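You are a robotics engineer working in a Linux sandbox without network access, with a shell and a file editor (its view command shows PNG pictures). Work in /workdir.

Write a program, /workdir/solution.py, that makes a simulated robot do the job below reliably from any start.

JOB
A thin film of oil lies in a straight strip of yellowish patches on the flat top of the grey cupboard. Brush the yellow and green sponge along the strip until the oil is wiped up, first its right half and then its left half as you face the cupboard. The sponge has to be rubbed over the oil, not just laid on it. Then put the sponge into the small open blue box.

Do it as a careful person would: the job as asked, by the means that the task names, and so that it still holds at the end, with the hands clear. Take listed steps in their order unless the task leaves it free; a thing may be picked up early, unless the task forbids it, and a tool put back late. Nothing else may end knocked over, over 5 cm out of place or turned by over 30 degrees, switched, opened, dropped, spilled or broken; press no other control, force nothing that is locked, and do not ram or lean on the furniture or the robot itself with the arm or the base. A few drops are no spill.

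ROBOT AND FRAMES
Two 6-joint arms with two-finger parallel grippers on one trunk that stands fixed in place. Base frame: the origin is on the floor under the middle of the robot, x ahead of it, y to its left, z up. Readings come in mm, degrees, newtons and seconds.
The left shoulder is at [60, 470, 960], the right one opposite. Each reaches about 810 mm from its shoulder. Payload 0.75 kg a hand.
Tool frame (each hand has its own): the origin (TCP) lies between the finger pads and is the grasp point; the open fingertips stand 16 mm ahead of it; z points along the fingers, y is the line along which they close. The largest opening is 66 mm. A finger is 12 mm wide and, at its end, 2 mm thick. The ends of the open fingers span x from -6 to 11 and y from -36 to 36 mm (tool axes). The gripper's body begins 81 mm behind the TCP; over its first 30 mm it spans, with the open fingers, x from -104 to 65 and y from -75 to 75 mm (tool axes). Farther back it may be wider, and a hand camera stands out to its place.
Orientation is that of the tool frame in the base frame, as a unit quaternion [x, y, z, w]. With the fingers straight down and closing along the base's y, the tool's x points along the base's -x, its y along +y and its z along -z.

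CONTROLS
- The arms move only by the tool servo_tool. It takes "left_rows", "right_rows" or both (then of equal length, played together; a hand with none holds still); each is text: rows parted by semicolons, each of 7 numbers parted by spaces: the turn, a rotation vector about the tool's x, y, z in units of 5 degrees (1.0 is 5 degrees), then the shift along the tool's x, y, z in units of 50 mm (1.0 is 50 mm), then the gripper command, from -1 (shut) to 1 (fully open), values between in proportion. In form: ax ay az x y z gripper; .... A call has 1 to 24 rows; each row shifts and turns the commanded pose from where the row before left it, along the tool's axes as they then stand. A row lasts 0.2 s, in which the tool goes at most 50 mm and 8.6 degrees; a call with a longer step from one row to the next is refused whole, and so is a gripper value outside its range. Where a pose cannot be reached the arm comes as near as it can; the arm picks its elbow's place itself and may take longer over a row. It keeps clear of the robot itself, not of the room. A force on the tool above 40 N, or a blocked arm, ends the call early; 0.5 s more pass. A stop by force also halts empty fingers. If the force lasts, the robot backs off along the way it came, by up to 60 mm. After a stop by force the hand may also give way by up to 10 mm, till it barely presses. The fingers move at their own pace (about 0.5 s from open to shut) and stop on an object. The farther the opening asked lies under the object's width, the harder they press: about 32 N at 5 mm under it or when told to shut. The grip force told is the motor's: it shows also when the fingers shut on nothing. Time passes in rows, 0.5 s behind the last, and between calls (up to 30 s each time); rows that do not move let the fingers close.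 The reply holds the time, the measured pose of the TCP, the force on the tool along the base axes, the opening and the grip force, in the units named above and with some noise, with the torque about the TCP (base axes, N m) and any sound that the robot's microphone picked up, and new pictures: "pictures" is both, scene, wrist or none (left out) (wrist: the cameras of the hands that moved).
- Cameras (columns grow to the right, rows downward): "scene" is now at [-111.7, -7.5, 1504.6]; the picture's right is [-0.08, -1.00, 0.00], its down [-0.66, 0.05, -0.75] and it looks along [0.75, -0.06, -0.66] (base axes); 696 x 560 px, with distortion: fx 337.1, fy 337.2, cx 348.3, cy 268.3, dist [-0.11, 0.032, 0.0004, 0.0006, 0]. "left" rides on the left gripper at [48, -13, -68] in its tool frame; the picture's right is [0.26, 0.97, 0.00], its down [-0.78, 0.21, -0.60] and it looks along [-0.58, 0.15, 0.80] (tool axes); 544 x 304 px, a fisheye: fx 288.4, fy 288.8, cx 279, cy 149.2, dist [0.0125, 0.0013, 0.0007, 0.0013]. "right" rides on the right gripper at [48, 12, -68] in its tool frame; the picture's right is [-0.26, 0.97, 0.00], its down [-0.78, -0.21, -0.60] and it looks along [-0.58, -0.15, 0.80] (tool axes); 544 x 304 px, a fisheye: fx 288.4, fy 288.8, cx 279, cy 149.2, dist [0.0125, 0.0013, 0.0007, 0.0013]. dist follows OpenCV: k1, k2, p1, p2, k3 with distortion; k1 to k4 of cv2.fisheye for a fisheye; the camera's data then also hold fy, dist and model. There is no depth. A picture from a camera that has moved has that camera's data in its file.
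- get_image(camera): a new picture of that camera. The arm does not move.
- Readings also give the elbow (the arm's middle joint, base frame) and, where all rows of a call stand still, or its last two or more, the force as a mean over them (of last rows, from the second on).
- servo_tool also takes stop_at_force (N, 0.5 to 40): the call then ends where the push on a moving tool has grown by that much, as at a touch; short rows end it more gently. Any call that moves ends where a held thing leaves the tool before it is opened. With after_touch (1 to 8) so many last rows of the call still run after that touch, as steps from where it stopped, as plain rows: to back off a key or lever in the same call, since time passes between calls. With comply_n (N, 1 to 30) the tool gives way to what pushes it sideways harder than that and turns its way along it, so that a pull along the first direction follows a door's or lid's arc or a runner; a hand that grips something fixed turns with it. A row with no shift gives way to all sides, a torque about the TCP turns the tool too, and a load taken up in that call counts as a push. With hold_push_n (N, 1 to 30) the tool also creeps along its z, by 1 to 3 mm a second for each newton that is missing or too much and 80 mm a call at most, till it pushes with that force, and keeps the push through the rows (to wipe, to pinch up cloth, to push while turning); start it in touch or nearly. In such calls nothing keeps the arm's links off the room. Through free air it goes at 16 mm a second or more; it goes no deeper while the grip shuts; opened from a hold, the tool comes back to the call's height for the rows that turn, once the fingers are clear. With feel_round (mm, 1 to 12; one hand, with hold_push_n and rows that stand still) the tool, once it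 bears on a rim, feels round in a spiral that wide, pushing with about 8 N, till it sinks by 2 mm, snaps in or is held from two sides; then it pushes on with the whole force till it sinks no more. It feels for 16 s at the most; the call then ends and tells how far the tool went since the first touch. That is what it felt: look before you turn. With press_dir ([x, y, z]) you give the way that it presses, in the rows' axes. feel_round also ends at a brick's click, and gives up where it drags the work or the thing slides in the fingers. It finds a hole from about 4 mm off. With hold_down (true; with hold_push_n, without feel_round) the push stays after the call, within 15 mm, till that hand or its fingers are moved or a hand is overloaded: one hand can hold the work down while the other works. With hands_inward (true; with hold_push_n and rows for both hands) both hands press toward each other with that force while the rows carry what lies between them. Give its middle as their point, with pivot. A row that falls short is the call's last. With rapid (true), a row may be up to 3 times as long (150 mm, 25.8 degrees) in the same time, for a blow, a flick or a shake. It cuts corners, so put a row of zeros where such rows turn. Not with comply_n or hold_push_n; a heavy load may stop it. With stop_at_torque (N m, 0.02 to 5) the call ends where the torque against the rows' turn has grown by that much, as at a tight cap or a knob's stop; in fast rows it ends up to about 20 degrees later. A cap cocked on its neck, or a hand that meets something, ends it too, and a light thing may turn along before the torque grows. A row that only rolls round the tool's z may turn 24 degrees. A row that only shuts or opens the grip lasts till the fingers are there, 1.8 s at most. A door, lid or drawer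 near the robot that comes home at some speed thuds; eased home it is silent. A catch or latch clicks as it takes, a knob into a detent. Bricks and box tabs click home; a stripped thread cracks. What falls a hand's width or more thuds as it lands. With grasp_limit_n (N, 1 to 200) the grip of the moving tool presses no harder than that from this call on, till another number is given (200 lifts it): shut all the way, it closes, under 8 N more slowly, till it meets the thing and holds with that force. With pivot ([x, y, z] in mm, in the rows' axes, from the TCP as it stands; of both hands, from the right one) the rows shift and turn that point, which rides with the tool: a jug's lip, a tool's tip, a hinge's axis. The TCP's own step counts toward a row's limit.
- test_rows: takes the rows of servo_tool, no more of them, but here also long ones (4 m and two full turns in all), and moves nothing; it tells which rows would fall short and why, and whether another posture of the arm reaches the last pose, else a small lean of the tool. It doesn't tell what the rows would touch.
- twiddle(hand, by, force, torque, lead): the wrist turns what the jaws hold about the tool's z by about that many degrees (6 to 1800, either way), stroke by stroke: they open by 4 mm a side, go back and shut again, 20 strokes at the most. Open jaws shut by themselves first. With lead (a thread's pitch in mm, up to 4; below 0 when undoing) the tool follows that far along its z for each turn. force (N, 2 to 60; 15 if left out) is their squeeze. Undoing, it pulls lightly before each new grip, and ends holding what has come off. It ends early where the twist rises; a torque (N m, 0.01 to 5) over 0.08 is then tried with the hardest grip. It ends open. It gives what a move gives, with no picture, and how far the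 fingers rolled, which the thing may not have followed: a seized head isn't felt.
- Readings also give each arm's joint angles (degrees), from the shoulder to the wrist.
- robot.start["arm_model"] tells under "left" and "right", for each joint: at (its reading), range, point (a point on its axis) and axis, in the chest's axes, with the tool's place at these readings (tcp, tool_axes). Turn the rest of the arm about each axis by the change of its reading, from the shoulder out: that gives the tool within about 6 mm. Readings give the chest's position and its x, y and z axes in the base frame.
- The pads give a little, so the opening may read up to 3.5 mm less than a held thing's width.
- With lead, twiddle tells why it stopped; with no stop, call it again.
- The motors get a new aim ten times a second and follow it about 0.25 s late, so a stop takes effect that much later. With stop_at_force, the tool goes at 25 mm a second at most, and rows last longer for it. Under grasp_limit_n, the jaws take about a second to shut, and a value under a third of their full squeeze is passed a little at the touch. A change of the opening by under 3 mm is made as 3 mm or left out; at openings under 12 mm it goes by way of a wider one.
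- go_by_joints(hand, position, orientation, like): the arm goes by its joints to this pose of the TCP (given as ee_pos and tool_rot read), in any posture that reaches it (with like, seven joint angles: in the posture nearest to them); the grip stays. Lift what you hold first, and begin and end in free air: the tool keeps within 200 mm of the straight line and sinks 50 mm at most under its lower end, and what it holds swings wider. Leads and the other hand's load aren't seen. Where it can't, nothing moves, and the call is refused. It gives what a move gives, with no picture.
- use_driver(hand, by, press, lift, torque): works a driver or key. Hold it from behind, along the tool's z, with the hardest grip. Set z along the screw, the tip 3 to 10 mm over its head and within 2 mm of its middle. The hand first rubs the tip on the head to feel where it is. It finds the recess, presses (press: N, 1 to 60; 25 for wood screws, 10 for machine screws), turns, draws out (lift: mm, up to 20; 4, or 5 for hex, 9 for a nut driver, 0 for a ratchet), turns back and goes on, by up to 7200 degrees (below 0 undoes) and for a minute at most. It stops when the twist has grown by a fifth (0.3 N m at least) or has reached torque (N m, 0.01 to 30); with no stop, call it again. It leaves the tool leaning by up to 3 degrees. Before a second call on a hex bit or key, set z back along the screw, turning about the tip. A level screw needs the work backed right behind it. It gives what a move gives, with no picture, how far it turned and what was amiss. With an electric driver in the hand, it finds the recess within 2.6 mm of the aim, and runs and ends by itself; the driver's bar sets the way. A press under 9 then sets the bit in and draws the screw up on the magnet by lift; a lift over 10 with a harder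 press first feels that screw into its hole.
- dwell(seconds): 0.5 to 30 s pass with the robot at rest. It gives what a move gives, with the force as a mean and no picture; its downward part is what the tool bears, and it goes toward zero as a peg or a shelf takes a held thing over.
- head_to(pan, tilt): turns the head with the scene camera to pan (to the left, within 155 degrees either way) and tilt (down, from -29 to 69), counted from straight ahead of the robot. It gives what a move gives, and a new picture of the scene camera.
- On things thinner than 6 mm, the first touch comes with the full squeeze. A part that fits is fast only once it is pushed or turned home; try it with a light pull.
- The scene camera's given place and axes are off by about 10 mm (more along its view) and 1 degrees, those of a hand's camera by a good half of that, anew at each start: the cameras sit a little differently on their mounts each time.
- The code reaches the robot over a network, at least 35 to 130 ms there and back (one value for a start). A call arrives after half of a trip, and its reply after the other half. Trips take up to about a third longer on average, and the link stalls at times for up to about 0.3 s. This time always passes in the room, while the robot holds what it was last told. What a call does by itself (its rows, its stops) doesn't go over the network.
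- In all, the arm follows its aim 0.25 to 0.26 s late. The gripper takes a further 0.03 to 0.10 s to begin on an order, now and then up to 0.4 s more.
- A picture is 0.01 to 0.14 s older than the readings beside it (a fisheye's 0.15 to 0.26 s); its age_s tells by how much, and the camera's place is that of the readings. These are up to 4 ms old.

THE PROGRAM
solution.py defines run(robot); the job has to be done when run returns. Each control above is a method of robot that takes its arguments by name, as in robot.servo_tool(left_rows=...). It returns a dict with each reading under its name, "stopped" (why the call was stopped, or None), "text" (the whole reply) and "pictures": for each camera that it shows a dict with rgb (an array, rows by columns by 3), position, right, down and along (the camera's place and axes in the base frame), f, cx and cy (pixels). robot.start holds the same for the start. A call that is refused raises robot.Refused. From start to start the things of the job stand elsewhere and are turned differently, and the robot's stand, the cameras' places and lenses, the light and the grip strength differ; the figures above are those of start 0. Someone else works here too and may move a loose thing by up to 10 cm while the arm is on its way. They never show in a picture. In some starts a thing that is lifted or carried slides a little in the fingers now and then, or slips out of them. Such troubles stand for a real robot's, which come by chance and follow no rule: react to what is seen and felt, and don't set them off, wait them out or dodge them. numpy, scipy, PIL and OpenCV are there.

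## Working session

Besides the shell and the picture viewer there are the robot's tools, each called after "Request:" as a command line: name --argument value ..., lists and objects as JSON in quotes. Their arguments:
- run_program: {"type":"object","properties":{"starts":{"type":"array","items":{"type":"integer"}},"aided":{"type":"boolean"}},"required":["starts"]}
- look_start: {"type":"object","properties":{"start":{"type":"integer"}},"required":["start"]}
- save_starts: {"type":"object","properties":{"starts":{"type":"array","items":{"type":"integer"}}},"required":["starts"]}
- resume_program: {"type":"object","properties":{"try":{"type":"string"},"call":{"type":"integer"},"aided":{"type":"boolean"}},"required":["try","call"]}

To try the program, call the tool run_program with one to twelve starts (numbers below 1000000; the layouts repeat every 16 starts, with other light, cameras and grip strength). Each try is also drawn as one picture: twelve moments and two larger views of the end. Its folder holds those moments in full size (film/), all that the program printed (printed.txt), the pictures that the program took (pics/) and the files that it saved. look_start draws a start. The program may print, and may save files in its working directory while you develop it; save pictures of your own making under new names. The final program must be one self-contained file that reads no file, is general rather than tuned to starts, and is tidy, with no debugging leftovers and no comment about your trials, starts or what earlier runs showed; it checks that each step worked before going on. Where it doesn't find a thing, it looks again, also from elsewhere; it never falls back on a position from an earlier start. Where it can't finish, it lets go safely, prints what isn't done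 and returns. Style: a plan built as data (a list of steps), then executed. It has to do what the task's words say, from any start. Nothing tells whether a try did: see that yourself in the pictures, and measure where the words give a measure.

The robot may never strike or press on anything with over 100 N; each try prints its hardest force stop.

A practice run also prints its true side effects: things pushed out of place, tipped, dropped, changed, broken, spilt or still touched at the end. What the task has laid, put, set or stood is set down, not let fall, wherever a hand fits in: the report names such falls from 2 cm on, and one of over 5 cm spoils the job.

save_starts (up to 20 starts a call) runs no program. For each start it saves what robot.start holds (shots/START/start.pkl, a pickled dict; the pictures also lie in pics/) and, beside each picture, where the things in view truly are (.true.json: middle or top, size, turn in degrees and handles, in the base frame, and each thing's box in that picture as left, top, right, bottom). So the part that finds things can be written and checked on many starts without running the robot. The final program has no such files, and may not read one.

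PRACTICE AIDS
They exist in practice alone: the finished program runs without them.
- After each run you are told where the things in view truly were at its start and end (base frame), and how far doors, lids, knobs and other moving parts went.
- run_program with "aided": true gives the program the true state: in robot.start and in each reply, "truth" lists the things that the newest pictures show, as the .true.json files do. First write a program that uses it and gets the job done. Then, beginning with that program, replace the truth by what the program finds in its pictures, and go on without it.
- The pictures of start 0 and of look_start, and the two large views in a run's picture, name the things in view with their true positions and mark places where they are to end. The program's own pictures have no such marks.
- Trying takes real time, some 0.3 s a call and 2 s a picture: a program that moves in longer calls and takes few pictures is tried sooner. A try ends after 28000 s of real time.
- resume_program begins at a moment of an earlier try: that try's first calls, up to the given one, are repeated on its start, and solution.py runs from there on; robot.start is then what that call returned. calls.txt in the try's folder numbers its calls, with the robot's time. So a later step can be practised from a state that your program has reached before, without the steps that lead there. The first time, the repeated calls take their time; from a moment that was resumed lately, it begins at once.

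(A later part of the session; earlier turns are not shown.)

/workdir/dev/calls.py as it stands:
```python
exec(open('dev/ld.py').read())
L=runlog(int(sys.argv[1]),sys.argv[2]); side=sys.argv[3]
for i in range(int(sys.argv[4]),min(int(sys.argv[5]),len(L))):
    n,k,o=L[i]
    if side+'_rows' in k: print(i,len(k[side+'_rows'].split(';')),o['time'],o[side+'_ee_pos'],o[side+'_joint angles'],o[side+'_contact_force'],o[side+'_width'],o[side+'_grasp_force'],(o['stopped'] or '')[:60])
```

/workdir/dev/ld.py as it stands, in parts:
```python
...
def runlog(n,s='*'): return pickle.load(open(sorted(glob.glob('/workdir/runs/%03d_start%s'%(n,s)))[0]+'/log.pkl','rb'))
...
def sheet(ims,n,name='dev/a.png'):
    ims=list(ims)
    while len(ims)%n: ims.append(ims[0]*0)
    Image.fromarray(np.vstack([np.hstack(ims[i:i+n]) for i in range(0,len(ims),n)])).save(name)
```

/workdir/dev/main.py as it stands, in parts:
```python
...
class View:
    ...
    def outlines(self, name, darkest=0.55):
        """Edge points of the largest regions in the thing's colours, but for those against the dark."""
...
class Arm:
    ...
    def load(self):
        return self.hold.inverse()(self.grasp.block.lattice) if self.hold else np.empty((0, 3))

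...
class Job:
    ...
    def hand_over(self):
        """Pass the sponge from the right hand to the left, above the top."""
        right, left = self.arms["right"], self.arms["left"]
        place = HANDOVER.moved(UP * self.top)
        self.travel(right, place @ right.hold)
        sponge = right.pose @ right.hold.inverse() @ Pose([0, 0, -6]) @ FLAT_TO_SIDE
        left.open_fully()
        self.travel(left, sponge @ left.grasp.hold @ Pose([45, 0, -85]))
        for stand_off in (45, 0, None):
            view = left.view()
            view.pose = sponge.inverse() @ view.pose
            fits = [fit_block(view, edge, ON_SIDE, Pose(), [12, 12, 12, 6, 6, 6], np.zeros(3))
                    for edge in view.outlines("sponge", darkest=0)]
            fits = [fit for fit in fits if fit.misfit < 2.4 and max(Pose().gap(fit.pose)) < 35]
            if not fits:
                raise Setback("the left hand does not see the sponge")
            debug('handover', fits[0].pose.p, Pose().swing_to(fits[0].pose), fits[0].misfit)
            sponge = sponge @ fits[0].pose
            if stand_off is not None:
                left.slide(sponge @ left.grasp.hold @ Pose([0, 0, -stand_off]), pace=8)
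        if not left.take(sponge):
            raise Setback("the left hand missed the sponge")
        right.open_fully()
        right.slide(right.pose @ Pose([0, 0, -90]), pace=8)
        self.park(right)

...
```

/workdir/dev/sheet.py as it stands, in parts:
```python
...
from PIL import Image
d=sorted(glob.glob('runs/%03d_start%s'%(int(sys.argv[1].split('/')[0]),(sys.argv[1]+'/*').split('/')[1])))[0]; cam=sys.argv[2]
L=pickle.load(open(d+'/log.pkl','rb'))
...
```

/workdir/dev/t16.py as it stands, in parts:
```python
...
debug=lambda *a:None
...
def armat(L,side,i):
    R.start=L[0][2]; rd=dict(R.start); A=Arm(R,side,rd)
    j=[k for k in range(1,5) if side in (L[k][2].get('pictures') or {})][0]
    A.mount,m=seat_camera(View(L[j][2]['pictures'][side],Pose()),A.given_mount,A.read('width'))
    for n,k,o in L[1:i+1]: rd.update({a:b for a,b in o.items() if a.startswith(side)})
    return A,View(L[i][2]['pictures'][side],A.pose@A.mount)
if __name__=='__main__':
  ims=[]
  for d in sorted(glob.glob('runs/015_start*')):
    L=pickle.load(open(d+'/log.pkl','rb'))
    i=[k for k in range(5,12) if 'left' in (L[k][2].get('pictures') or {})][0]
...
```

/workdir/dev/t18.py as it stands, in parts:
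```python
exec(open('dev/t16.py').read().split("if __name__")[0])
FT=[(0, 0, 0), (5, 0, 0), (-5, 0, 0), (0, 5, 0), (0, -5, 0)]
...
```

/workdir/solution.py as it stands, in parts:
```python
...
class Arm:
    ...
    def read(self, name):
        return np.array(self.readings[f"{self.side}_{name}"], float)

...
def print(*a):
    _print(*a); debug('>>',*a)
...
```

View /workdir/dev/a.png

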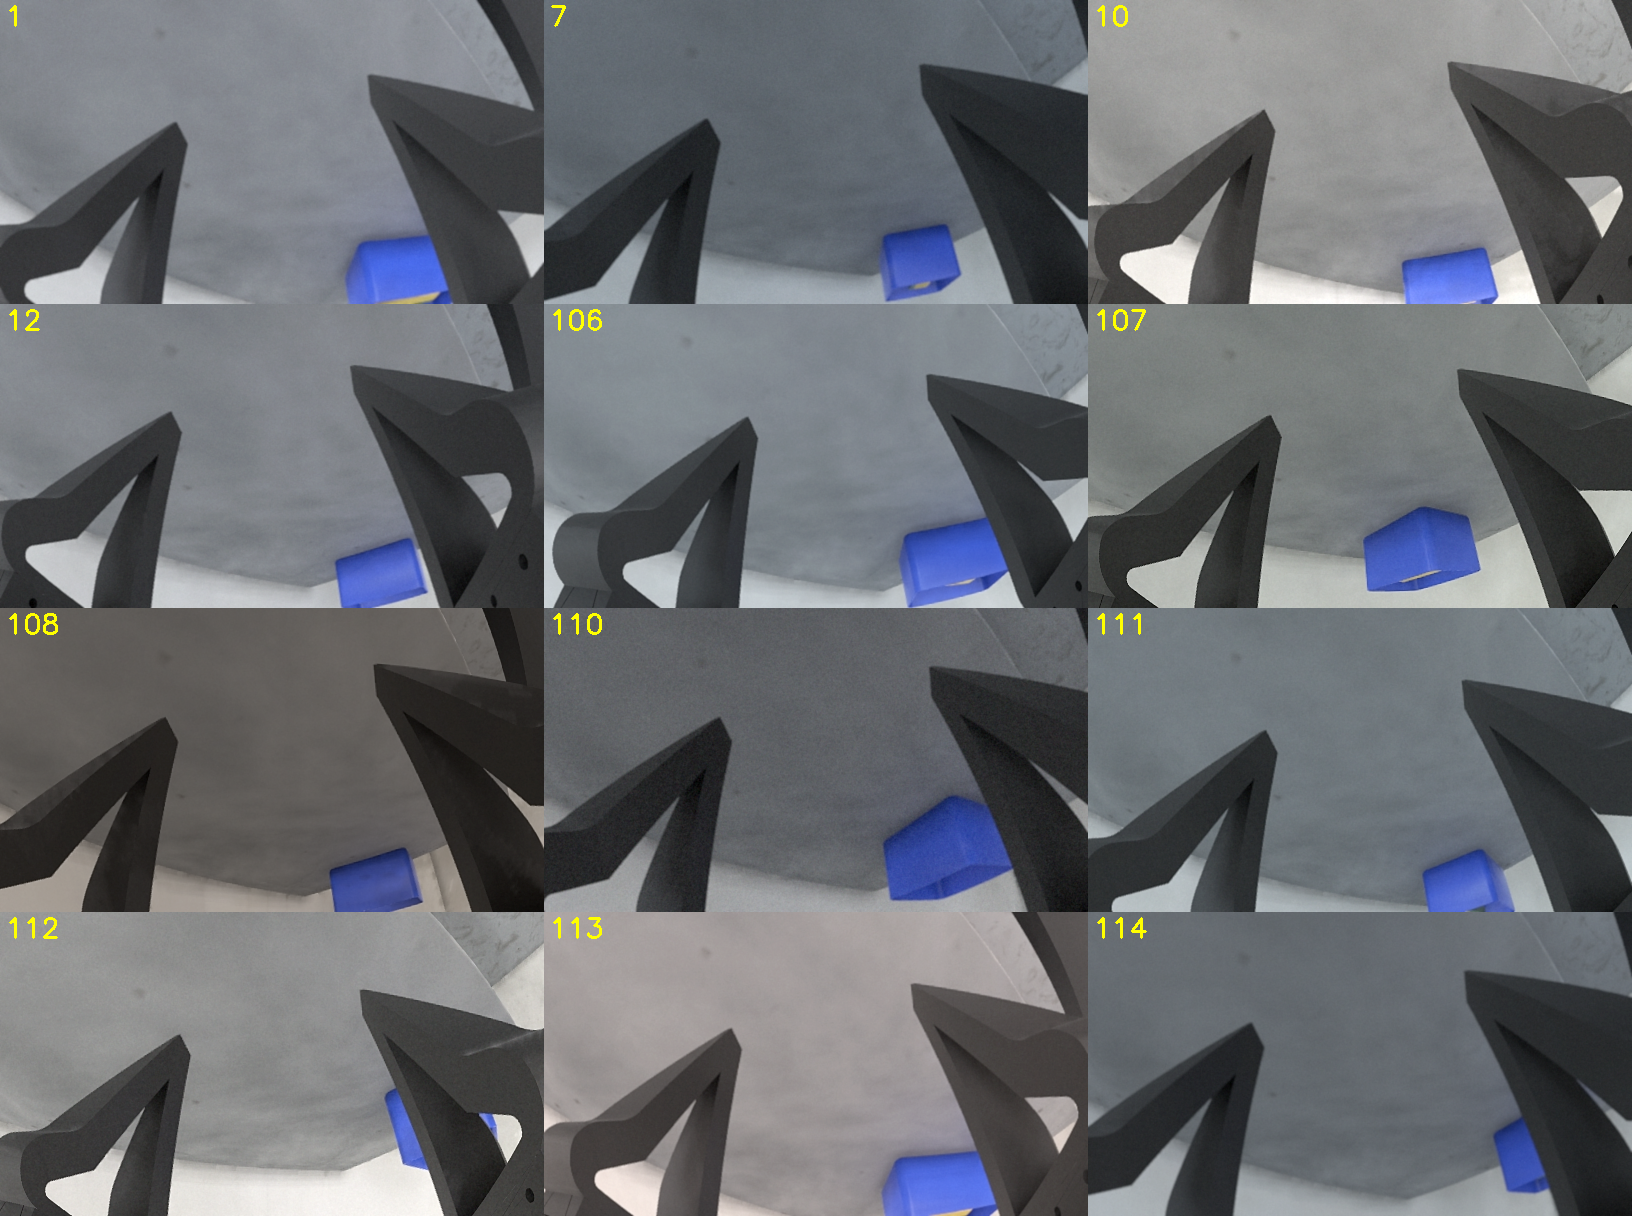

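```bash
cd /workdir; for s in 110 111 112 1 106; do python3 dev/calls.py 17 $s left 74 84; echo; done; ls runs/017_start110 runs/017_start110/film
```

```text
75 7 166.8 [499.4, 256.3, 1044.0] [20.2, 28.1, 0.0, 54.1, 14.5, 98.9, -144.1] [-16.3, 6.2, -6.0] 15.6 8.7 
76 6 168.6 [503.4, 254.6, 1013.1] [20.2, 31.3, 0.0, 54.8, 14.4, 98.3, -144.5] [-4.6, 1.8, 1.6] 15.6 9.4 
77 6 170.4 [504.3, 255.0, 988.8] [20.2, 33.7, 0.0, 55.5, 14.0, 97.9, -144.5] [-6.1, 2.6, 1.8] 15.6 8.4 
78 5 172.0 [503.9, 254.2, 967.4] [20.4, 36.4, 0.0, 55.2, 14.1, 98.4, -143.7] [-21.9, 8.8, -5.0] 15.6 9.2 
79 5 173.8 [503.8, 254.0, 967.4] [20.4, 36.4, 0.0, 55.1, 14.1, 98.5, -143.7] [-21.5, 8.0, -4.6] 39.5 0.1 
80 17 177.8 [498.2, 259.8, 1072.7] [19.5, 24.0, 0.0, 55.3, 15.3, 96.9, -145.6] [16.6, -6.8, 3.0] 39.5 0.1 
81 24 183.3 [300.1, 468.3, 1157.9] [1.2, -19.7, 0.0, 91.2, -1.1, 108.3, 4.4] [13.2, -1.9, 7.7] 39.5 0.0 
82 1 184.1 [300.0, 468.4, 1157.8] [1.2, -19.7, 0.0, 91.2, -1.1, 108.3, 4.4] [11.9, -1.5, 7.7] 39.5 0.0 

74 7 174.4 [597.3, 301.9, 1030.6] [9.0, 36.7, 0.0, 44.7, 24.3, 88.2, -98.6] [-28.3, 4.4, -10.7] 16.3 9.1 
75 6 176.2 [598.6, 300.9, 1008.7] [9.3, 38.9, 0.0, 44.6, 23.6, 88.4, -98.2] [-21.2, 3.8, -6.0] 16.3 8.7 
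76 6 178.0 [599.4, 299.4, 978.9] [9.5, 42.5, 0.0, 43.6, 23.2, 89.4, -97.6] [-16.6, 3.5, -3.3] 16.3 9.1 
77 4 179.4 [598.9, 300.4, 964.6] [9.6, 41.3, 0.0, 48.5, 22.9, 85.4, -99.5] [33.0, -4.0, 4.6] 16.3 8.7 
78 5 181.2 [598.8, 300.3, 965.2] [9.6, 41.1, 0.0, 48.7, 22.8, 85.1, -99.5] [29.1, -4.4, 4.6] 40.3 0.0 
79 16 185.1 [596.2, 301.0, 1059.0] [8.6, 32.4, 0.0, 47.8, 26.0, 84.7, -101.4] [30.8, -4.5, 9.4] 40.3 0.1 
80 18 189.4 [298.2, 469.4, 1158.2] [3.2, -19.5, 0.0, 91.1, -3.9, 109.2, 3.1] [10.2, 0.1, 9.0] 40.3 0.1 

74 6 167.8 [476.4, 246.7, 1002.9] [36.8, 30.1, 0.0, 60.4, -20.9, 99.5, 113.1] [20.4, -15.2, 3.1] 16.1 8.6 
75 6 169.7 [476.6, 245.4, 977.1] [36.9, 30.7, 0.0, 64.4, -20.7, 95.3, 114.5] [2.9, -1.2, 6.9] 16.1 9.0 
76 5 171.3 [475.7, 245.7, 959.1] [36.9, 30.9, 0.0, 67.6, -20.7, 92.1, 115.7] [2.3, -2.4, 5.8] 16.1 8.7 
77 5 173.1 [475.8, 245.5, 956.6] [36.9, 30.9, 0.0, 68.0, -20.5, 91.5, 115.7] [3.2, -3.3, 4.8] 40.0 0.2 
78 17 177.2 [473.9, 247.2, 1059.9] [37.3, 26.0, 0.0, 56.2, -22.2, 102.4, 112.3] [15.0, -12.0, 4.3] 40.0 0.0 
79 20 181.8 [298.6, 468.2, 1159.6] [-1.9, -19.8, 0.0, 91.0, 2.8, 108.8, -0.8] [13.0, -0.4, 8.3] 40.0 0.0 

75 7 175.4 [479.8, 240.7, 1044.3] [32.5, 34.1, 0.0, 43.6, -10.0, 111.7, 153.3] [-16.0, 9.9, -6.2] 15.8 9.2 
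76 6 177.2 [481.6, 240.1, 1014.6] [32.5, 36.3, 0.0, 45.9, -10.0, 110.3, 154.1] [3.3, -2.7, 7.3] 15.8 9.5 
77 6 179.0 [482.1, 238.2, 987.0] [32.6, 39.2, 0.0, 46.7, -9.8, 109.9, 154.4] [3.8, -3.5, 6.4] 15.8 9.4 
78 5 180.6 [482.9, 238.5, 965.3] [32.6, 42.3, 0.0, 45.8, -10.1, 110.8, 153.8] [-21.9, 13.7, -5.8] 15.8 9.8 
79 5 182.4 [483.2, 238.4, 964.5] [32.6, 42.4, 0.0, 45.8, -10.1, 110.7, 153.8] [2.9, -1.8, 5.0] 39.8 0.1 
80 17 186.4 [475.5, 241.5, 1076.2] [32.7, 29.3, 0.0, 45.2, -9.8, 109.6, 153.8] [16.1, -9.2, 4.4] 39.8 0.1 
81 24 191.9 [301.0, 469.2, 1159.9] [1.0, -19.1, 0.0, 90.3, -1.0, 109.1, -4.4] [10.4, -1.4, 8.0] 39.8 0.0 
82 2 192.9 [300.3, 469.6, 1158.7] [0.9, -19.1, 0.0, 90.6, -1.0, 109.1, -4.5] [11.5, -1.4, 8.6] 39.8 0.0 

74 7 178.4 [535.5, 275.1, 1022.4] [13.6, 14.6, 0.0, 84.4, 27.1, 58.8, -52.2] [4.1, -1.1, 6.9] 16.6 11.6 
75 5 180.0 [535.2, 274.8, 1000.8] [13.6, 15.3, 0.0, 87.6, 28.5, 55.3, -54.4] [3.4, -1.0, 6.4] 16.6 11.3 
76 6 181.8 [534.4, 274.6, 973.9] [13.6, 16.5, 0.0, 91.2, 30.3, 51.1, -57.3] [4.3, 0.8, 7.3] 16.6 11.8 
77 5 183.4 [534.7, 274.8, 955.9] [13.7, 17.5, 0.0, 93.3, 31.3, 48.0, -58.8] [5.2, -1.6, 7.6] 16.6 11.2 
78 5 185.3 [534.7, 274.3, 955.9] [13.7, 17.5, 0.0, 93.3, 31.7, 48.0, -59.3] [0.5, -0.6, 6.6] 38.2 0.1 
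79 16 189.1 [533.2, 277.8, 1053.5] [13.3, 13.5, 0.0, 79.9, 25.9, 64.2, -49.2] [-0.6, 0.3, -9.0] 39.6 0.1 
80 15 192.8 [299.2, 469.1, 1161.0] [-5.0, -17.2, 0.0, 88.8, 6.7, 112.5, 1.8] [9.8, -0.4, 6.1] 39.6 0.0 

runs/017_start110:
calls.txt
debug.txt
film
film.png
log.pkl
pics
printed.txt
solution.py

runs/017_start110/film:
00_0s.png
01_20s.png
02_44s.png
03_87s.png
04_128s.png
05_165s.png
06_186s.png
07_203s.png
08_221s.png
09_224s.png
10_252s.png
11_263s.png
```

```bash
cd /workdir; cat > /tmp/g.py <<'E'
exec(open('dev/ld.py').read())
L=runlog(17,110)
r79=L[79][1]['left_rows']; r80=L[80][1]['left_rows']
open('solution.py','w').write('''
import pickle
R79=%r
R80=%r.split(';')
def run(robot):
    L=[('start',{},robot.start)]
    def go(rows):
        o=robot.servo_tool(left_rows=rows,pictures='wrist'); L.append(('s',{},o))
        print(o['left_ee_pos'],o['left_width'],o['left_grasp_force'],[(t['name'][-6:],t['centre']) for t in o.get('truth') or []],o['stopped'])
    go('0 0 0 0 0 0 %%f'%%(14/33-1))
    go(R79)
    for i in range(0,6,2): go(';'.join(R80[i:i+2]))
    for w in (43,46,49,52): go(';'.join(['0 0 0 0 0 0 %%f'%%(w/33-1)]*3))
    pickle.dump(L,open('log.pkl','wb'))
'''%(r79,r80))
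E
python3 /tmp/g.py
```

```text
(no output)
```

Request:
resume_program --try "017_start110" --call 78 --aided true

```text
start 110: the program ran to its end; ended at 182 s after 9 calls; force stops 0; side effects: none; picture: runs/018_start110/film.png
truly, at the start (base frame, mm): sponge middle [495.0, -190.0, 916.0]; sample box middle [486.0, 256.0, 940.0], turned -79.0 degrees
truly, at the end (base frame, mm): sponge middle [498.0, 237.0, 936.0]; sample box middle [482.0, 255.0, 940.0], turned -79.0 degrees
[504.0, 253.9, 967.4] 15.6 9.0 [('sponge', [490.0, 247.0, 942.0]), ('le box', [482.0, 255.0, 940.0])] None
[504.0, 253.7, 967.3] 39.5 0.0 [('sponge', [495.0, 246.0, 937.0]), ('le box', [482.0, 255.0, 940.0])] None
[503.3, 255.8, 980.8] 39.5 0.1 [('sponge', [495.0, 246.0, 937.0]), ('le box', [482.0, 255.0, 940.0])] None
[504.5, 256.9, 992.5] 39.5 0.0 [('sponge', [498.0, 243.0, 947.0]), ('le box', [482.0, 255.0, 940.0])] None
[503.0, 256.5, 1005.6] 39.5 0.2 [('sponge', [498.0, 243.0, 961.0]), ('le box', [482.0, 255.0, 940.0])] None
[503.4, 257.0, 1007.7] 42.6 0.1 [('sponge', [498.0, 237.0, 936.0]), ('le box', [482.0, 255.0, 940.0])] None
[503.5, 257.2, 1008.2] 45.6 0.0 [('sponge', [498.0, 237.0, 936.0]), ('le box', [482.0, 255.0, 940.0])] None
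[503.8, 257.4, 1008.7] 48.6 0.0 [('sponge', [498.0, 237.0, 936.0]), ('le box', [482.0, 255.0, 940.0])] None
[503.9, 257.6, 1009.0] 51.7 0.1 [('sponge', [498.0, 237.0, 936.0]), ('le box', [482.0, 255.0, 940.0])] None
```

```bash
cd /workdir; python3 dev/sheet.py 18/110 left 1:10
```

```text
(no output)
```

View /workdir/dev/a.png

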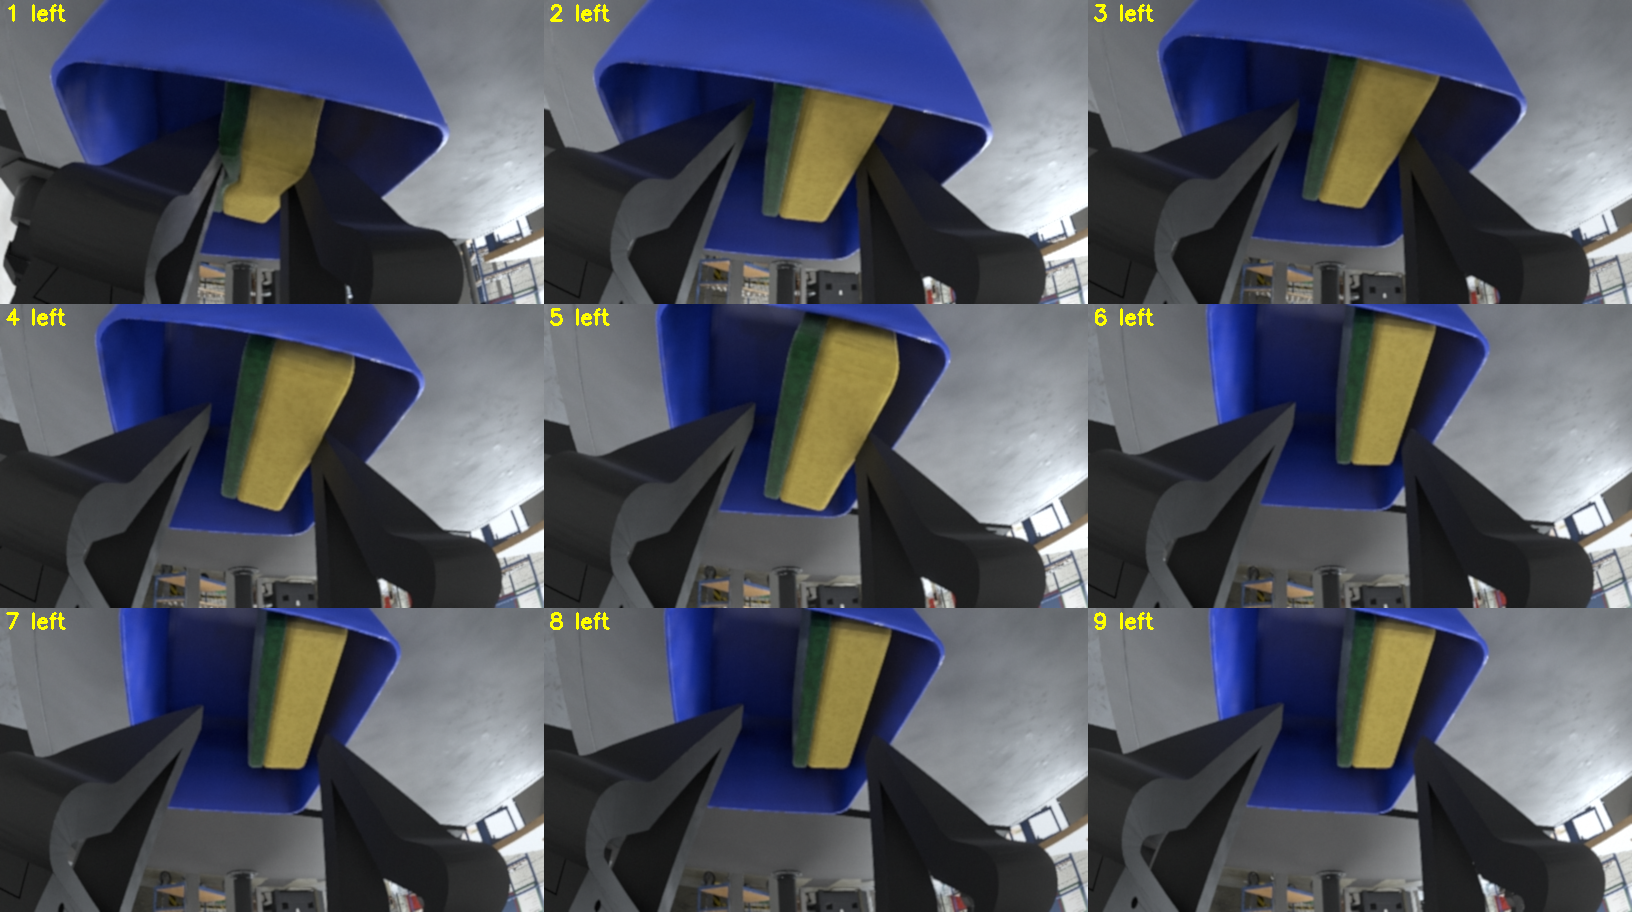

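```bash
cd /workdir; cat > /tmp/g.py <<'E'
open('solution.py','w').write('''
import pickle
def run(robot):
    L=[('start',{},robot.start)]
    def go(rows):
        o=robot.servo_tool(left_rows=rows,pictures='wrist'); L.append(('s',{},o))
        print(o['left_ee_pos'],o['left_width'],o['left_grasp_force'],[(t['name'][-6:],t['centre']) for t in o.get('truth') or []],o['stopped'])
    for w in (40,36,40,43,46,50,55,60,66): go(';'.join(['0 0 0 0 0 0 %f'%(w/33-1)]*3))
    pickle.dump(L,open('log.pkl','wb'))
''')
E
python3 /tmp/g.py
```

```text
(no output)
```

Request:
resume_program --try "017_start110" --call 80 --aided true

```text
start 110: the program ran to its end; ended at 189 s after 9 calls; force stops 0; side effects: none; picture: runs/019_start110/film.png
truly, at the start (base frame, mm): sponge middle [495.0, -190.0, 916.0]; sample box middle [486.0, 256.0, 940.0], turned -79.0 degrees
truly, at the end (base frame, mm): sponge middle [459.0, 229.0, 951.0]; sample box middle [477.0, 253.0, 940.0], turned -80.0 degrees
[498.2, 260.0, 1073.0] 39.5 0.2 [('sponge', [500.0, 246.0, 1029.0]), ('le box', [482.0, 255.0, 940.0])] None
[498.6, 259.7, 1074.4] 35.7 0.0 [('sponge', [500.0, 247.0, 1030.0]), ('le box', [482.0, 255.0, 940.0])] None
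[498.5, 259.9, 1074.6] 39.5 0.1 [('sponge', [459.0, 229.0, 951.0]), ('le box', [477.0, 253.0, 940.0])] None
[498.4, 260.0, 1074.8] 42.6 0.0 [('sponge', [459.0, 229.0, 951.0]), ('le box', [477.0, 253.0, 940.0])] None
[498.3, 259.9, 1074.6] 45.6 0.2 [('sponge', [459.0, 229.0, 951.0]), ('le box', [477.0, 253.0, 940.0])] None
[498.2, 260.0, 1074.9] 49.8 0.0 [('sponge', [459.0, 229.0, 951.0]), ('le box', [477.0, 253.0, 940.0])] None
[498.1, 260.0, 1075.1] 54.7 0.2 [('sponge', [459.0, 229.0, 951.0]), ('le box', [477.0, 253.0, 940.0])] None
[498.3, 260.1, 1075.4] 59.7 0.1 [('sponge', [459.0, 229.0, 951.0]), ('le box', [477.0, 253.0, 940.0])] None
[498.3, 260.1, 1075.8] 65.7 0.0 [('sponge', [459.0, 229.0, 951.0]), ('le box', [477.0, 253.0, 940.0])] None
```

```bash
cd /workdir; python3 dev/sheet.py 19/110 left 1:10
```

```text
(no output)
```

View /workdir/dev/a.png

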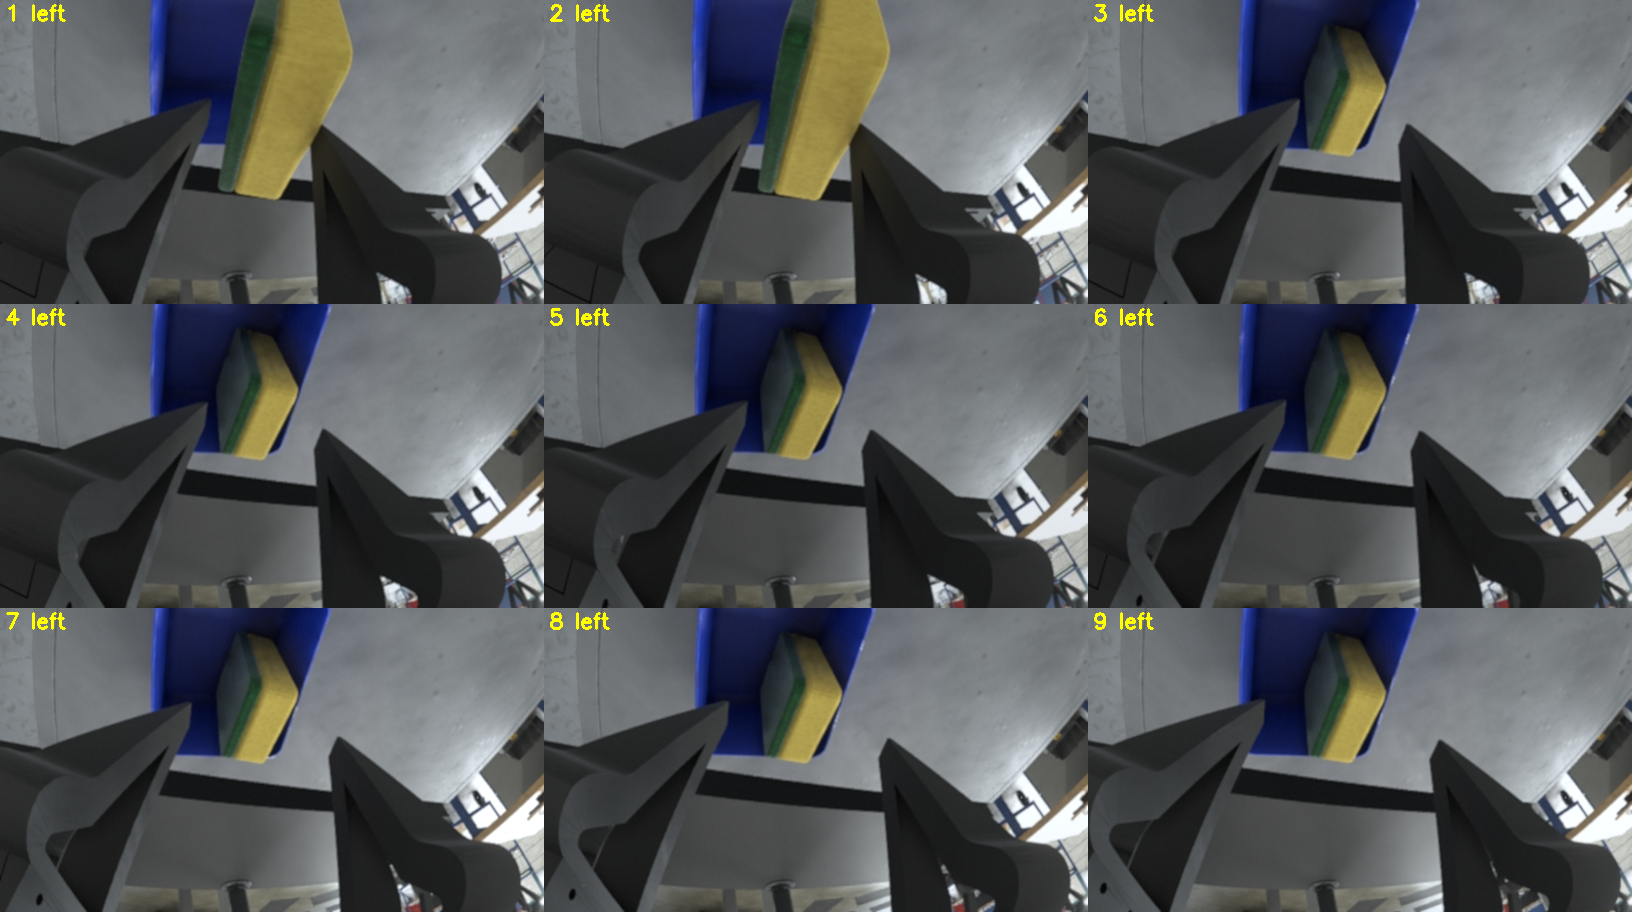

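```bash
cd /workdir; cat > /tmp/g.py <<'E'
exec(open('dev/ld.py').read())
L=runlog(17,110)
r79=L[79][1]['left_rows']; r80=L[80][1]['left_rows']
open('solution.py','w').write('''
import pickle
R79=%r
R80=%r.split(';')
def run(robot):
    L=[('start',{},robot.start)]
    def go(rows):
        o=robot.servo_tool(left_rows=rows,pictures='wrist'); L.append(('s',{},o))
        print(o['left_ee_pos'],o['left_width'],o['left_grasp_force'],[(t['name'][-6:],t['centre']) for t in o.get('truth') or []],o['stopped'])
    go('0 0 0 0 0 0 %%f'%%(14/33-1))
    go(R79)
    for w in (35,40,35,40): go(';'.join(['0 0 0 0 0 0 %%f'%%(w/33-1)]*3))
    for i in range(0,8,2): go(';'.join(R80[i:i+2]))
    pickle.dump(L,open('log.pkl','wb'))
'''%(r79,r80))
E
python3 /tmp/g.py
```

```text
(no output)
```

Request:
resume_program --try "017_start110" --call 78 --aided true

```text
start 110: the program ran to its end; ended at 185 s after 10 calls; force stops 0; side effects: sponge is still touched; picture: runs/020_start110/film.png
truly, at the start (base frame, mm): sponge middle [495.0, -190.0, 916.0]; sample box middle [486.0, 256.0, 940.0], turned -79.0 degrees
truly, at the end (base frame, mm): sponge middle [497.0, 244.0, 977.0]; sample box middle [482.0, 255.0, 940.0], turned -79.0 degrees
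[504.0, 253.9, 967.4] 15.6 9.0 [('sponge', [490.0, 247.0, 942.0]), ('le box', [482.0, 255.0, 940.0])] None
[504.0, 253.7, 967.3] 39.5 0.0 [('sponge', [495.0, 246.0, 937.0]), ('le box', [482.0, 255.0, 940.0])] None
[503.9, 253.6, 967.2] 34.6 0.1 [('sponge', [495.0, 248.0, 937.0]), ('le box', [482.0, 255.0, 940.0])] None
[503.8, 253.5, 967.1] 39.5 0.1 [('sponge', [495.0, 246.0, 937.0]), ('le box', [482.0, 255.0, 940.0])] None
[504.1, 253.3, 966.9] 34.6 0.2 [('sponge', [495.0, 247.0, 937.0]), ('le box', [482.0, 255.0, 940.0])] None
[504.0, 253.3, 966.8] 39.5 0.1 [('sponge', [495.0, 246.0, 936.0]), ('le box', [482.0, 255.0, 940.0])] None
[504.4, 255.1, 980.2] 39.5 0.1 [('sponge', [496.0, 246.0, 937.0]), ('le box', [482.0, 255.0, 940.0])] None
[503.7, 257.1, 993.9] 39.5 0.2 [('sponge', [498.0, 243.0, 949.0]), ('le box', [482.0, 255.0, 940.0])] None
[503.6, 257.7, 1006.5] 39.5 0.0 [('sponge', [498.0, 244.0, 962.0]), ('le box', [482.0, 255.0, 940.0])] None
[501.7, 258.7, 1021.7] 39.5 0.1 [('sponge', [497.0, 244.0, 977.0]), ('le box', [482.0, 255.0, 940.0])] None
```

```bash
cd /workdir; python3 dev/sheet.py 20/110 left 2:11
```

```text
(no output)
```

View /workdir/dev/a.png

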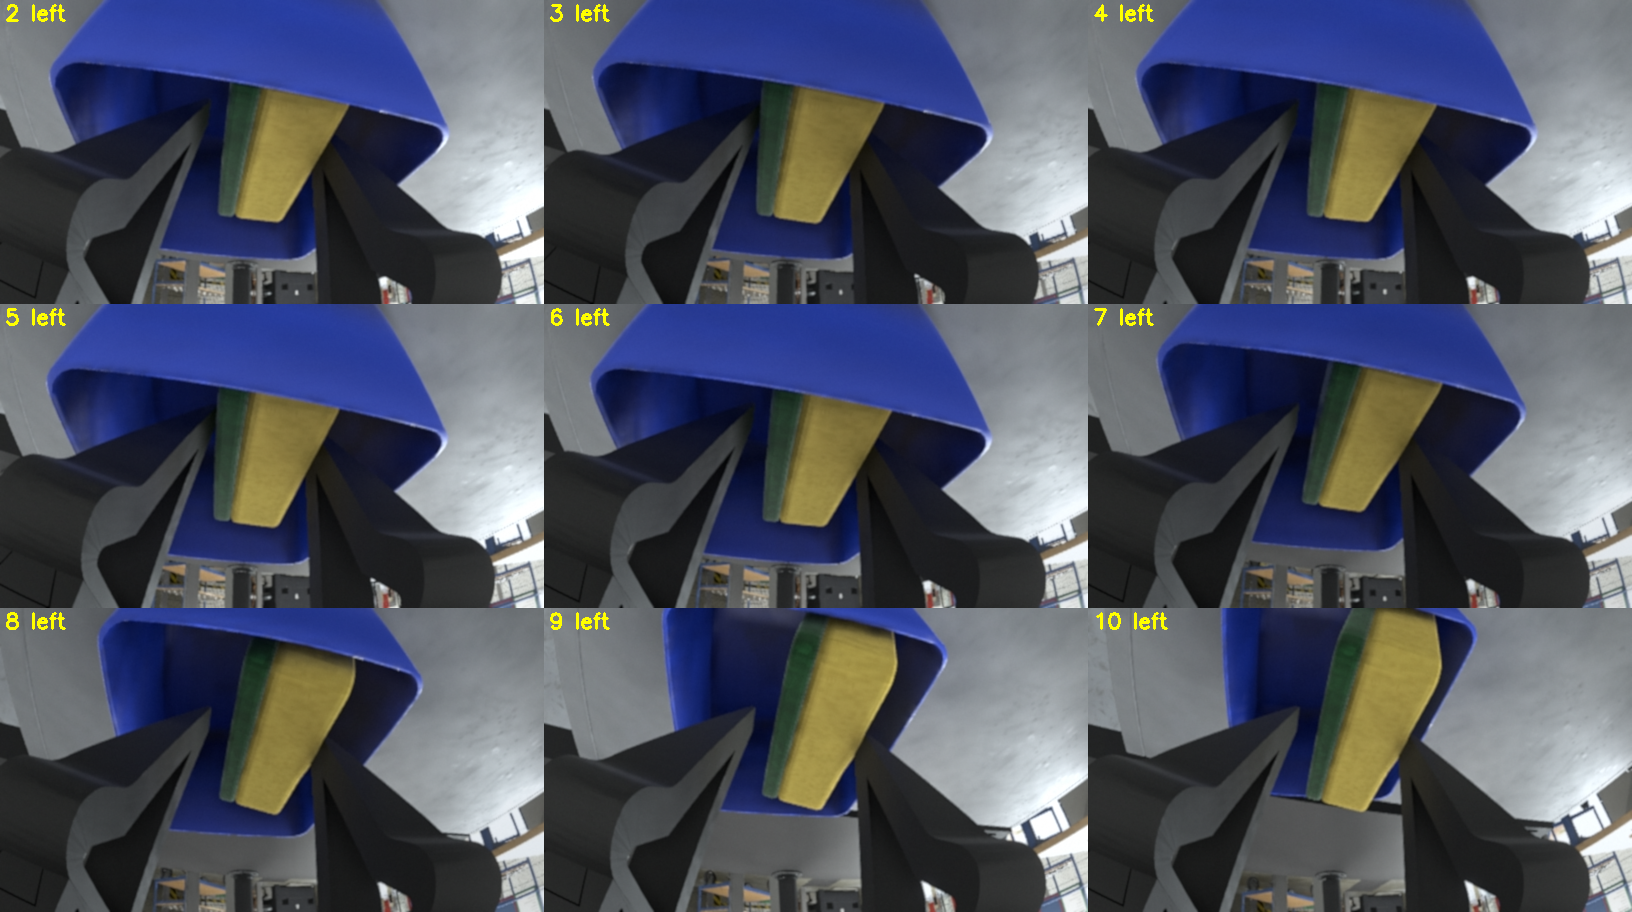

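```bash
cd /workdir; cat > /tmp/g.py <<'E'
exec(open('dev/ld.py').read())
L=runlog(17,110)
r79=L[79][1]['left_rows']; r80=L[80][1]['left_rows']
up=Rotation.from_quat(L[79][2]['left_tool_rot']).as_matrix()[2]
open('solution.py','w').write('''
import pickle,numpy as np
R79=%r
up=np.array(%r)
def run(robot):
    L=[('start',{},robot.start)]
    def go(rows):
        o=robot.servo_tool(left_rows=rows,pictures='wrist'); L.append(('s',{},o))
        print(o['left_ee_pos'],o['left_width'],o['left_grasp_force'],[(t['name'][-6:],t['centre']) for t in o.get('truth') or []],o['stopped'])
    row=lambda d,w:'0 0 0 %%f %%f %%f %%f'%%(*(up*d/50),w/33-1)
    go('0 0 0 0 0 0 %%f'%%(14/33-1))
    go(R79)
    for i in range(9): go(';'.join([row(8,35),row(0,35),row(0,41),row(0,41)]))
    pickle.dump(L,open('log.pkl','wb'))
'''%(r79,up.tolist()))
E
python3 /tmp/g.py
```

```text
(no output)
```

Request:
resume_program --try "017_start110" --call 78 --aided true

```text
start 110: the program ran to its end; ended at 189 s after 11 calls; force stops 0; side effects: none; picture: runs/021_start110/film.png
truly, at the start (base frame, mm): sponge middle [495.0, -190.0, 916.0]; sample box middle [486.0, 256.0, 940.0], turned -79.0 degrees
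truly, at the end (base frame, mm): sponge middle [495.0, 245.0, 936.0]; sample box middle [482.0, 255.0, 940.0], turned -79.0 degrees
[504.0, 253.9, 967.4] 15.6 9.0 [('sponge', [490.0, 247.0, 942.0]), ('le box', [482.0, 255.0, 940.0])] None
[504.0, 253.7, 967.3] 39.5 0.0 [('sponge', [495.0, 246.0, 937.0]), ('le box', [482.0, 255.0, 940.0])] None
[504.2, 253.7, 975.5] 41.4 0.0 [('sponge', [495.0, 246.0, 936.0]), ('le box', [482.0, 255.0, 940.0])] None
[504.4, 253.6, 979.7] 40.7 0.0 [('sponge', [495.0, 246.0, 936.0]), ('le box', [482.0, 255.0, 940.0])] None
[505.0, 253.6, 990.2] 40.7 0.1 [('sponge', [495.0, 245.0, 936.0]), ('le box', [482.0, 255.0, 940.0])] None
[504.5, 253.7, 998.2] 40.7 0.1 [('sponge', [495.0, 245.0, 936.0]), ('le box', [482.0, 255.0, 940.0])] None
[504.5, 253.9, 1006.4] 40.7 0.0 [('sponge', [495.0, 245.0, 936.0]), ('le box', [482.0, 255.0, 940.0])] None
[504.3, 254.4, 1013.5] 40.7 0.0 [('sponge', [495.0, 245.0, 936.0]), ('le box', [482.0, 255.0, 940.0])] None
[504.5, 254.1, 1023.6] 40.7 0.1 [('sponge', [495.0, 245.0, 936.0]), ('le box', [482.0, 255.0, 940.0])] None
[505.0, 254.7, 1029.0] 40.7 0.0 [('sponge', [495.0, 245.0, 936.0]), ('le box', [482.0, 255.0, 940.0])] None
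[504.9, 254.8, 1038.3] 40.7 0.1 [('sponge', [495.0, 245.0, 936.0]), ('le box', [482.0, 255.0, 940.0])] None
```

```bash
cd /workdir; cat > dev/t19.py <<'E'
exec(open('dev/t16.py').read().split("if __name__")[0])
def handovers(d):
    return [int(l[1:l.index(']')]) for l in open(d+'/debug.txt') if ' handover ' in l]
if __name__=='__main__':
    ims=[]
    for s in sys.argv[1:]:
        d='runs/%03d_start%s'%(int(s.split('/')[0]),s.split('/')[1]); L=pickle.load(open(d+'/log.pkl','rb'))
        for i in handovers(d)[:3]:
            A,v=armat(L,'left',i)
            im=(255*(np.clip(v.rgb,0,255)/255)**.8).astype(np.uint8)
            for e in v.outlines('sponge',0):
                for u in e: cv2.circle(im,tuple(u.round().astype(int).tolist()),1,(255,0,0),-1)
            cv2.putText(im,s,(5,25),0,.7,(0,255,255),2); ims.append(im)
    sheet(ims,3)
E
python3 dev/t19.py 17/10 17/106 17/108 17/112; grep -H handover runs/017_*/debug.txt | cut -c10-
```

```text
start1/debug.txt:[48] handover [ 6.4 -0.7  2.7] [ 3.5 -1.3 -2.1] 1.30
start1/debug.txt:[50] handover [-2.7 -0.8 -1.8] [ 2.2  0.4 -0.9] 1.49
start1/debug.txt:[52] handover [-1.5 -1.8 -0.8] [-1.9  0.5 -0.3] 1.75
start10/debug.txt:[50] handover [ 13.2 -11.9  20.2] [0.2 0.1 4.1] 1.02
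start10/debug.txt:[52] handover [-2.6  7.6 -6.3] [ 3.3 -0.6 -4.7] 1.89
start10/debug.txt:[54] handover [-7.7 -1.4  4.4] [-4.2  2.1  0.1] 1.71
start106/debug.txt:[48] handover [ 7.3 -9.1 17.5] [-0.8  1.3  3.1] 1.32
start106/debug.txt:[50] handover [ 6.4 12.7 -7.5] [ 5.3 -3.7 -0.5] 2.04
start106/debug.txt:[52] handover [-4.  13.3 -1. ] [-5.4  8.5 10.1] 1.87
start107/debug.txt:[50] handover [6.  1.7 2.4] [ 3.5 -8.7 -4.2] 1.30
start107/debug.txt:[52] handover [-6.   3.4 -2.1] [6.4 4.3 1.7] 1.59
start107/debug.txt:[54] handover [-5.  -2.5 -1.1] [ 0.3  1.5 -0.5] 1.76
start108/debug.txt:[49] handover [ -5.5   5.6 -10.6] [ 1.6  0.1 -1.6] 1.41
start108/debug.txt:[51] handover [-0.7  0.1  1.5] [ 0.9  1.5 -2.3] 1.49
start108/debug.txt:[53] handover [-2.3 -1.9  2.3] [-0.5  0.6 -0.7] 1.71
start110/debug.txt:[49] handover [ 2.7 -9.3 -8.8] [-2.2 -0.5 -4.1] 1.25
start110/debug.txt:[51] handover [-5.7  0.5  4.5] [ 0.8  2.3 -0.1] 1.51
start110/debug.txt:[53] handover [ 2.5 -0.1  2.1] [-0.9 -1.  -1.4] 1.91
start111/debug.txt:[48] handover [ -6.2   1.3 -20.8] [-0.   2.2 -2.1] 1.21
start111/debug.txt:[50] handover [-3.1 -0.3  4. ] [-0.4  0.3 -0.8] 1.50
start111/debug.txt:[52] handover [ 2.1  0.4 -0.2] [-2.1  0.6 -1. ] 1.65
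start112/debug.txt:[48] handover [ 6.1 -2.1  9.6] [-1.8  1.3 -0. ] 1.21
start112/debug.txt:[50] handover [-4.9 -1.3  1.2] [ 1.3  1.5 -1. ] 1.42
start112/debug.txt:[52] handover [-0.9 -1.5  1.4] [-0.5  0.6 -1.6] 1.77
start113/debug.txt:[49] handover [ 3.6 -3.1 -0.6] [ 3.3  0.9 -1.6] 1.25
start113/debug.txt:[51] handover [-1.8  2.3 -0.9] [ 4.2 -0.1 -0.9] 1.69
start113/debug.txt:[53] handover [-1.9 -3.2  0.1] [-2.   1.  -0.7] 1.78
start114/debug.txt:[49] handover [ 5.3 -3.7 -4.3] [1.  4.3 4.1] 1.14
start114/debug.txt:[51] handover [-3.4 -2.9  5. ] [ 2.2 -1.3 -4.2] 1.60
start114/debug.txt:[53] handover [ 0.5 -1.   1.2] [-1.5  0.6 -2. ] 1.80
start12/debug.txt:[50] handover [ -3.3   5.4 -11.6] [ 1.7 -1.7 -2.6] 1.32
start12/debug.txt:[52] handover [-4.  -0.1  3.9] [ 2.1  3.2 -0.4] 1.53
start12/debug.txt:[54] handover [-0.9 -0.8  0.7] [ 0.5  0.6 -1.3] 1.75
start7/debug.txt:[50] handover [ 5.6 -2.6  2. ] [ 0.2  1.6 -1.5] 1.17
start7/debug.txt:[52] handover [-4.2 -0.4  2.2] [ 1.4  1.8 -0.5] 1.54
start7/debug.txt:[54] handover [-0.7 -0.5  0.5] [-0.7  0.6 -0.6] 1.84
```

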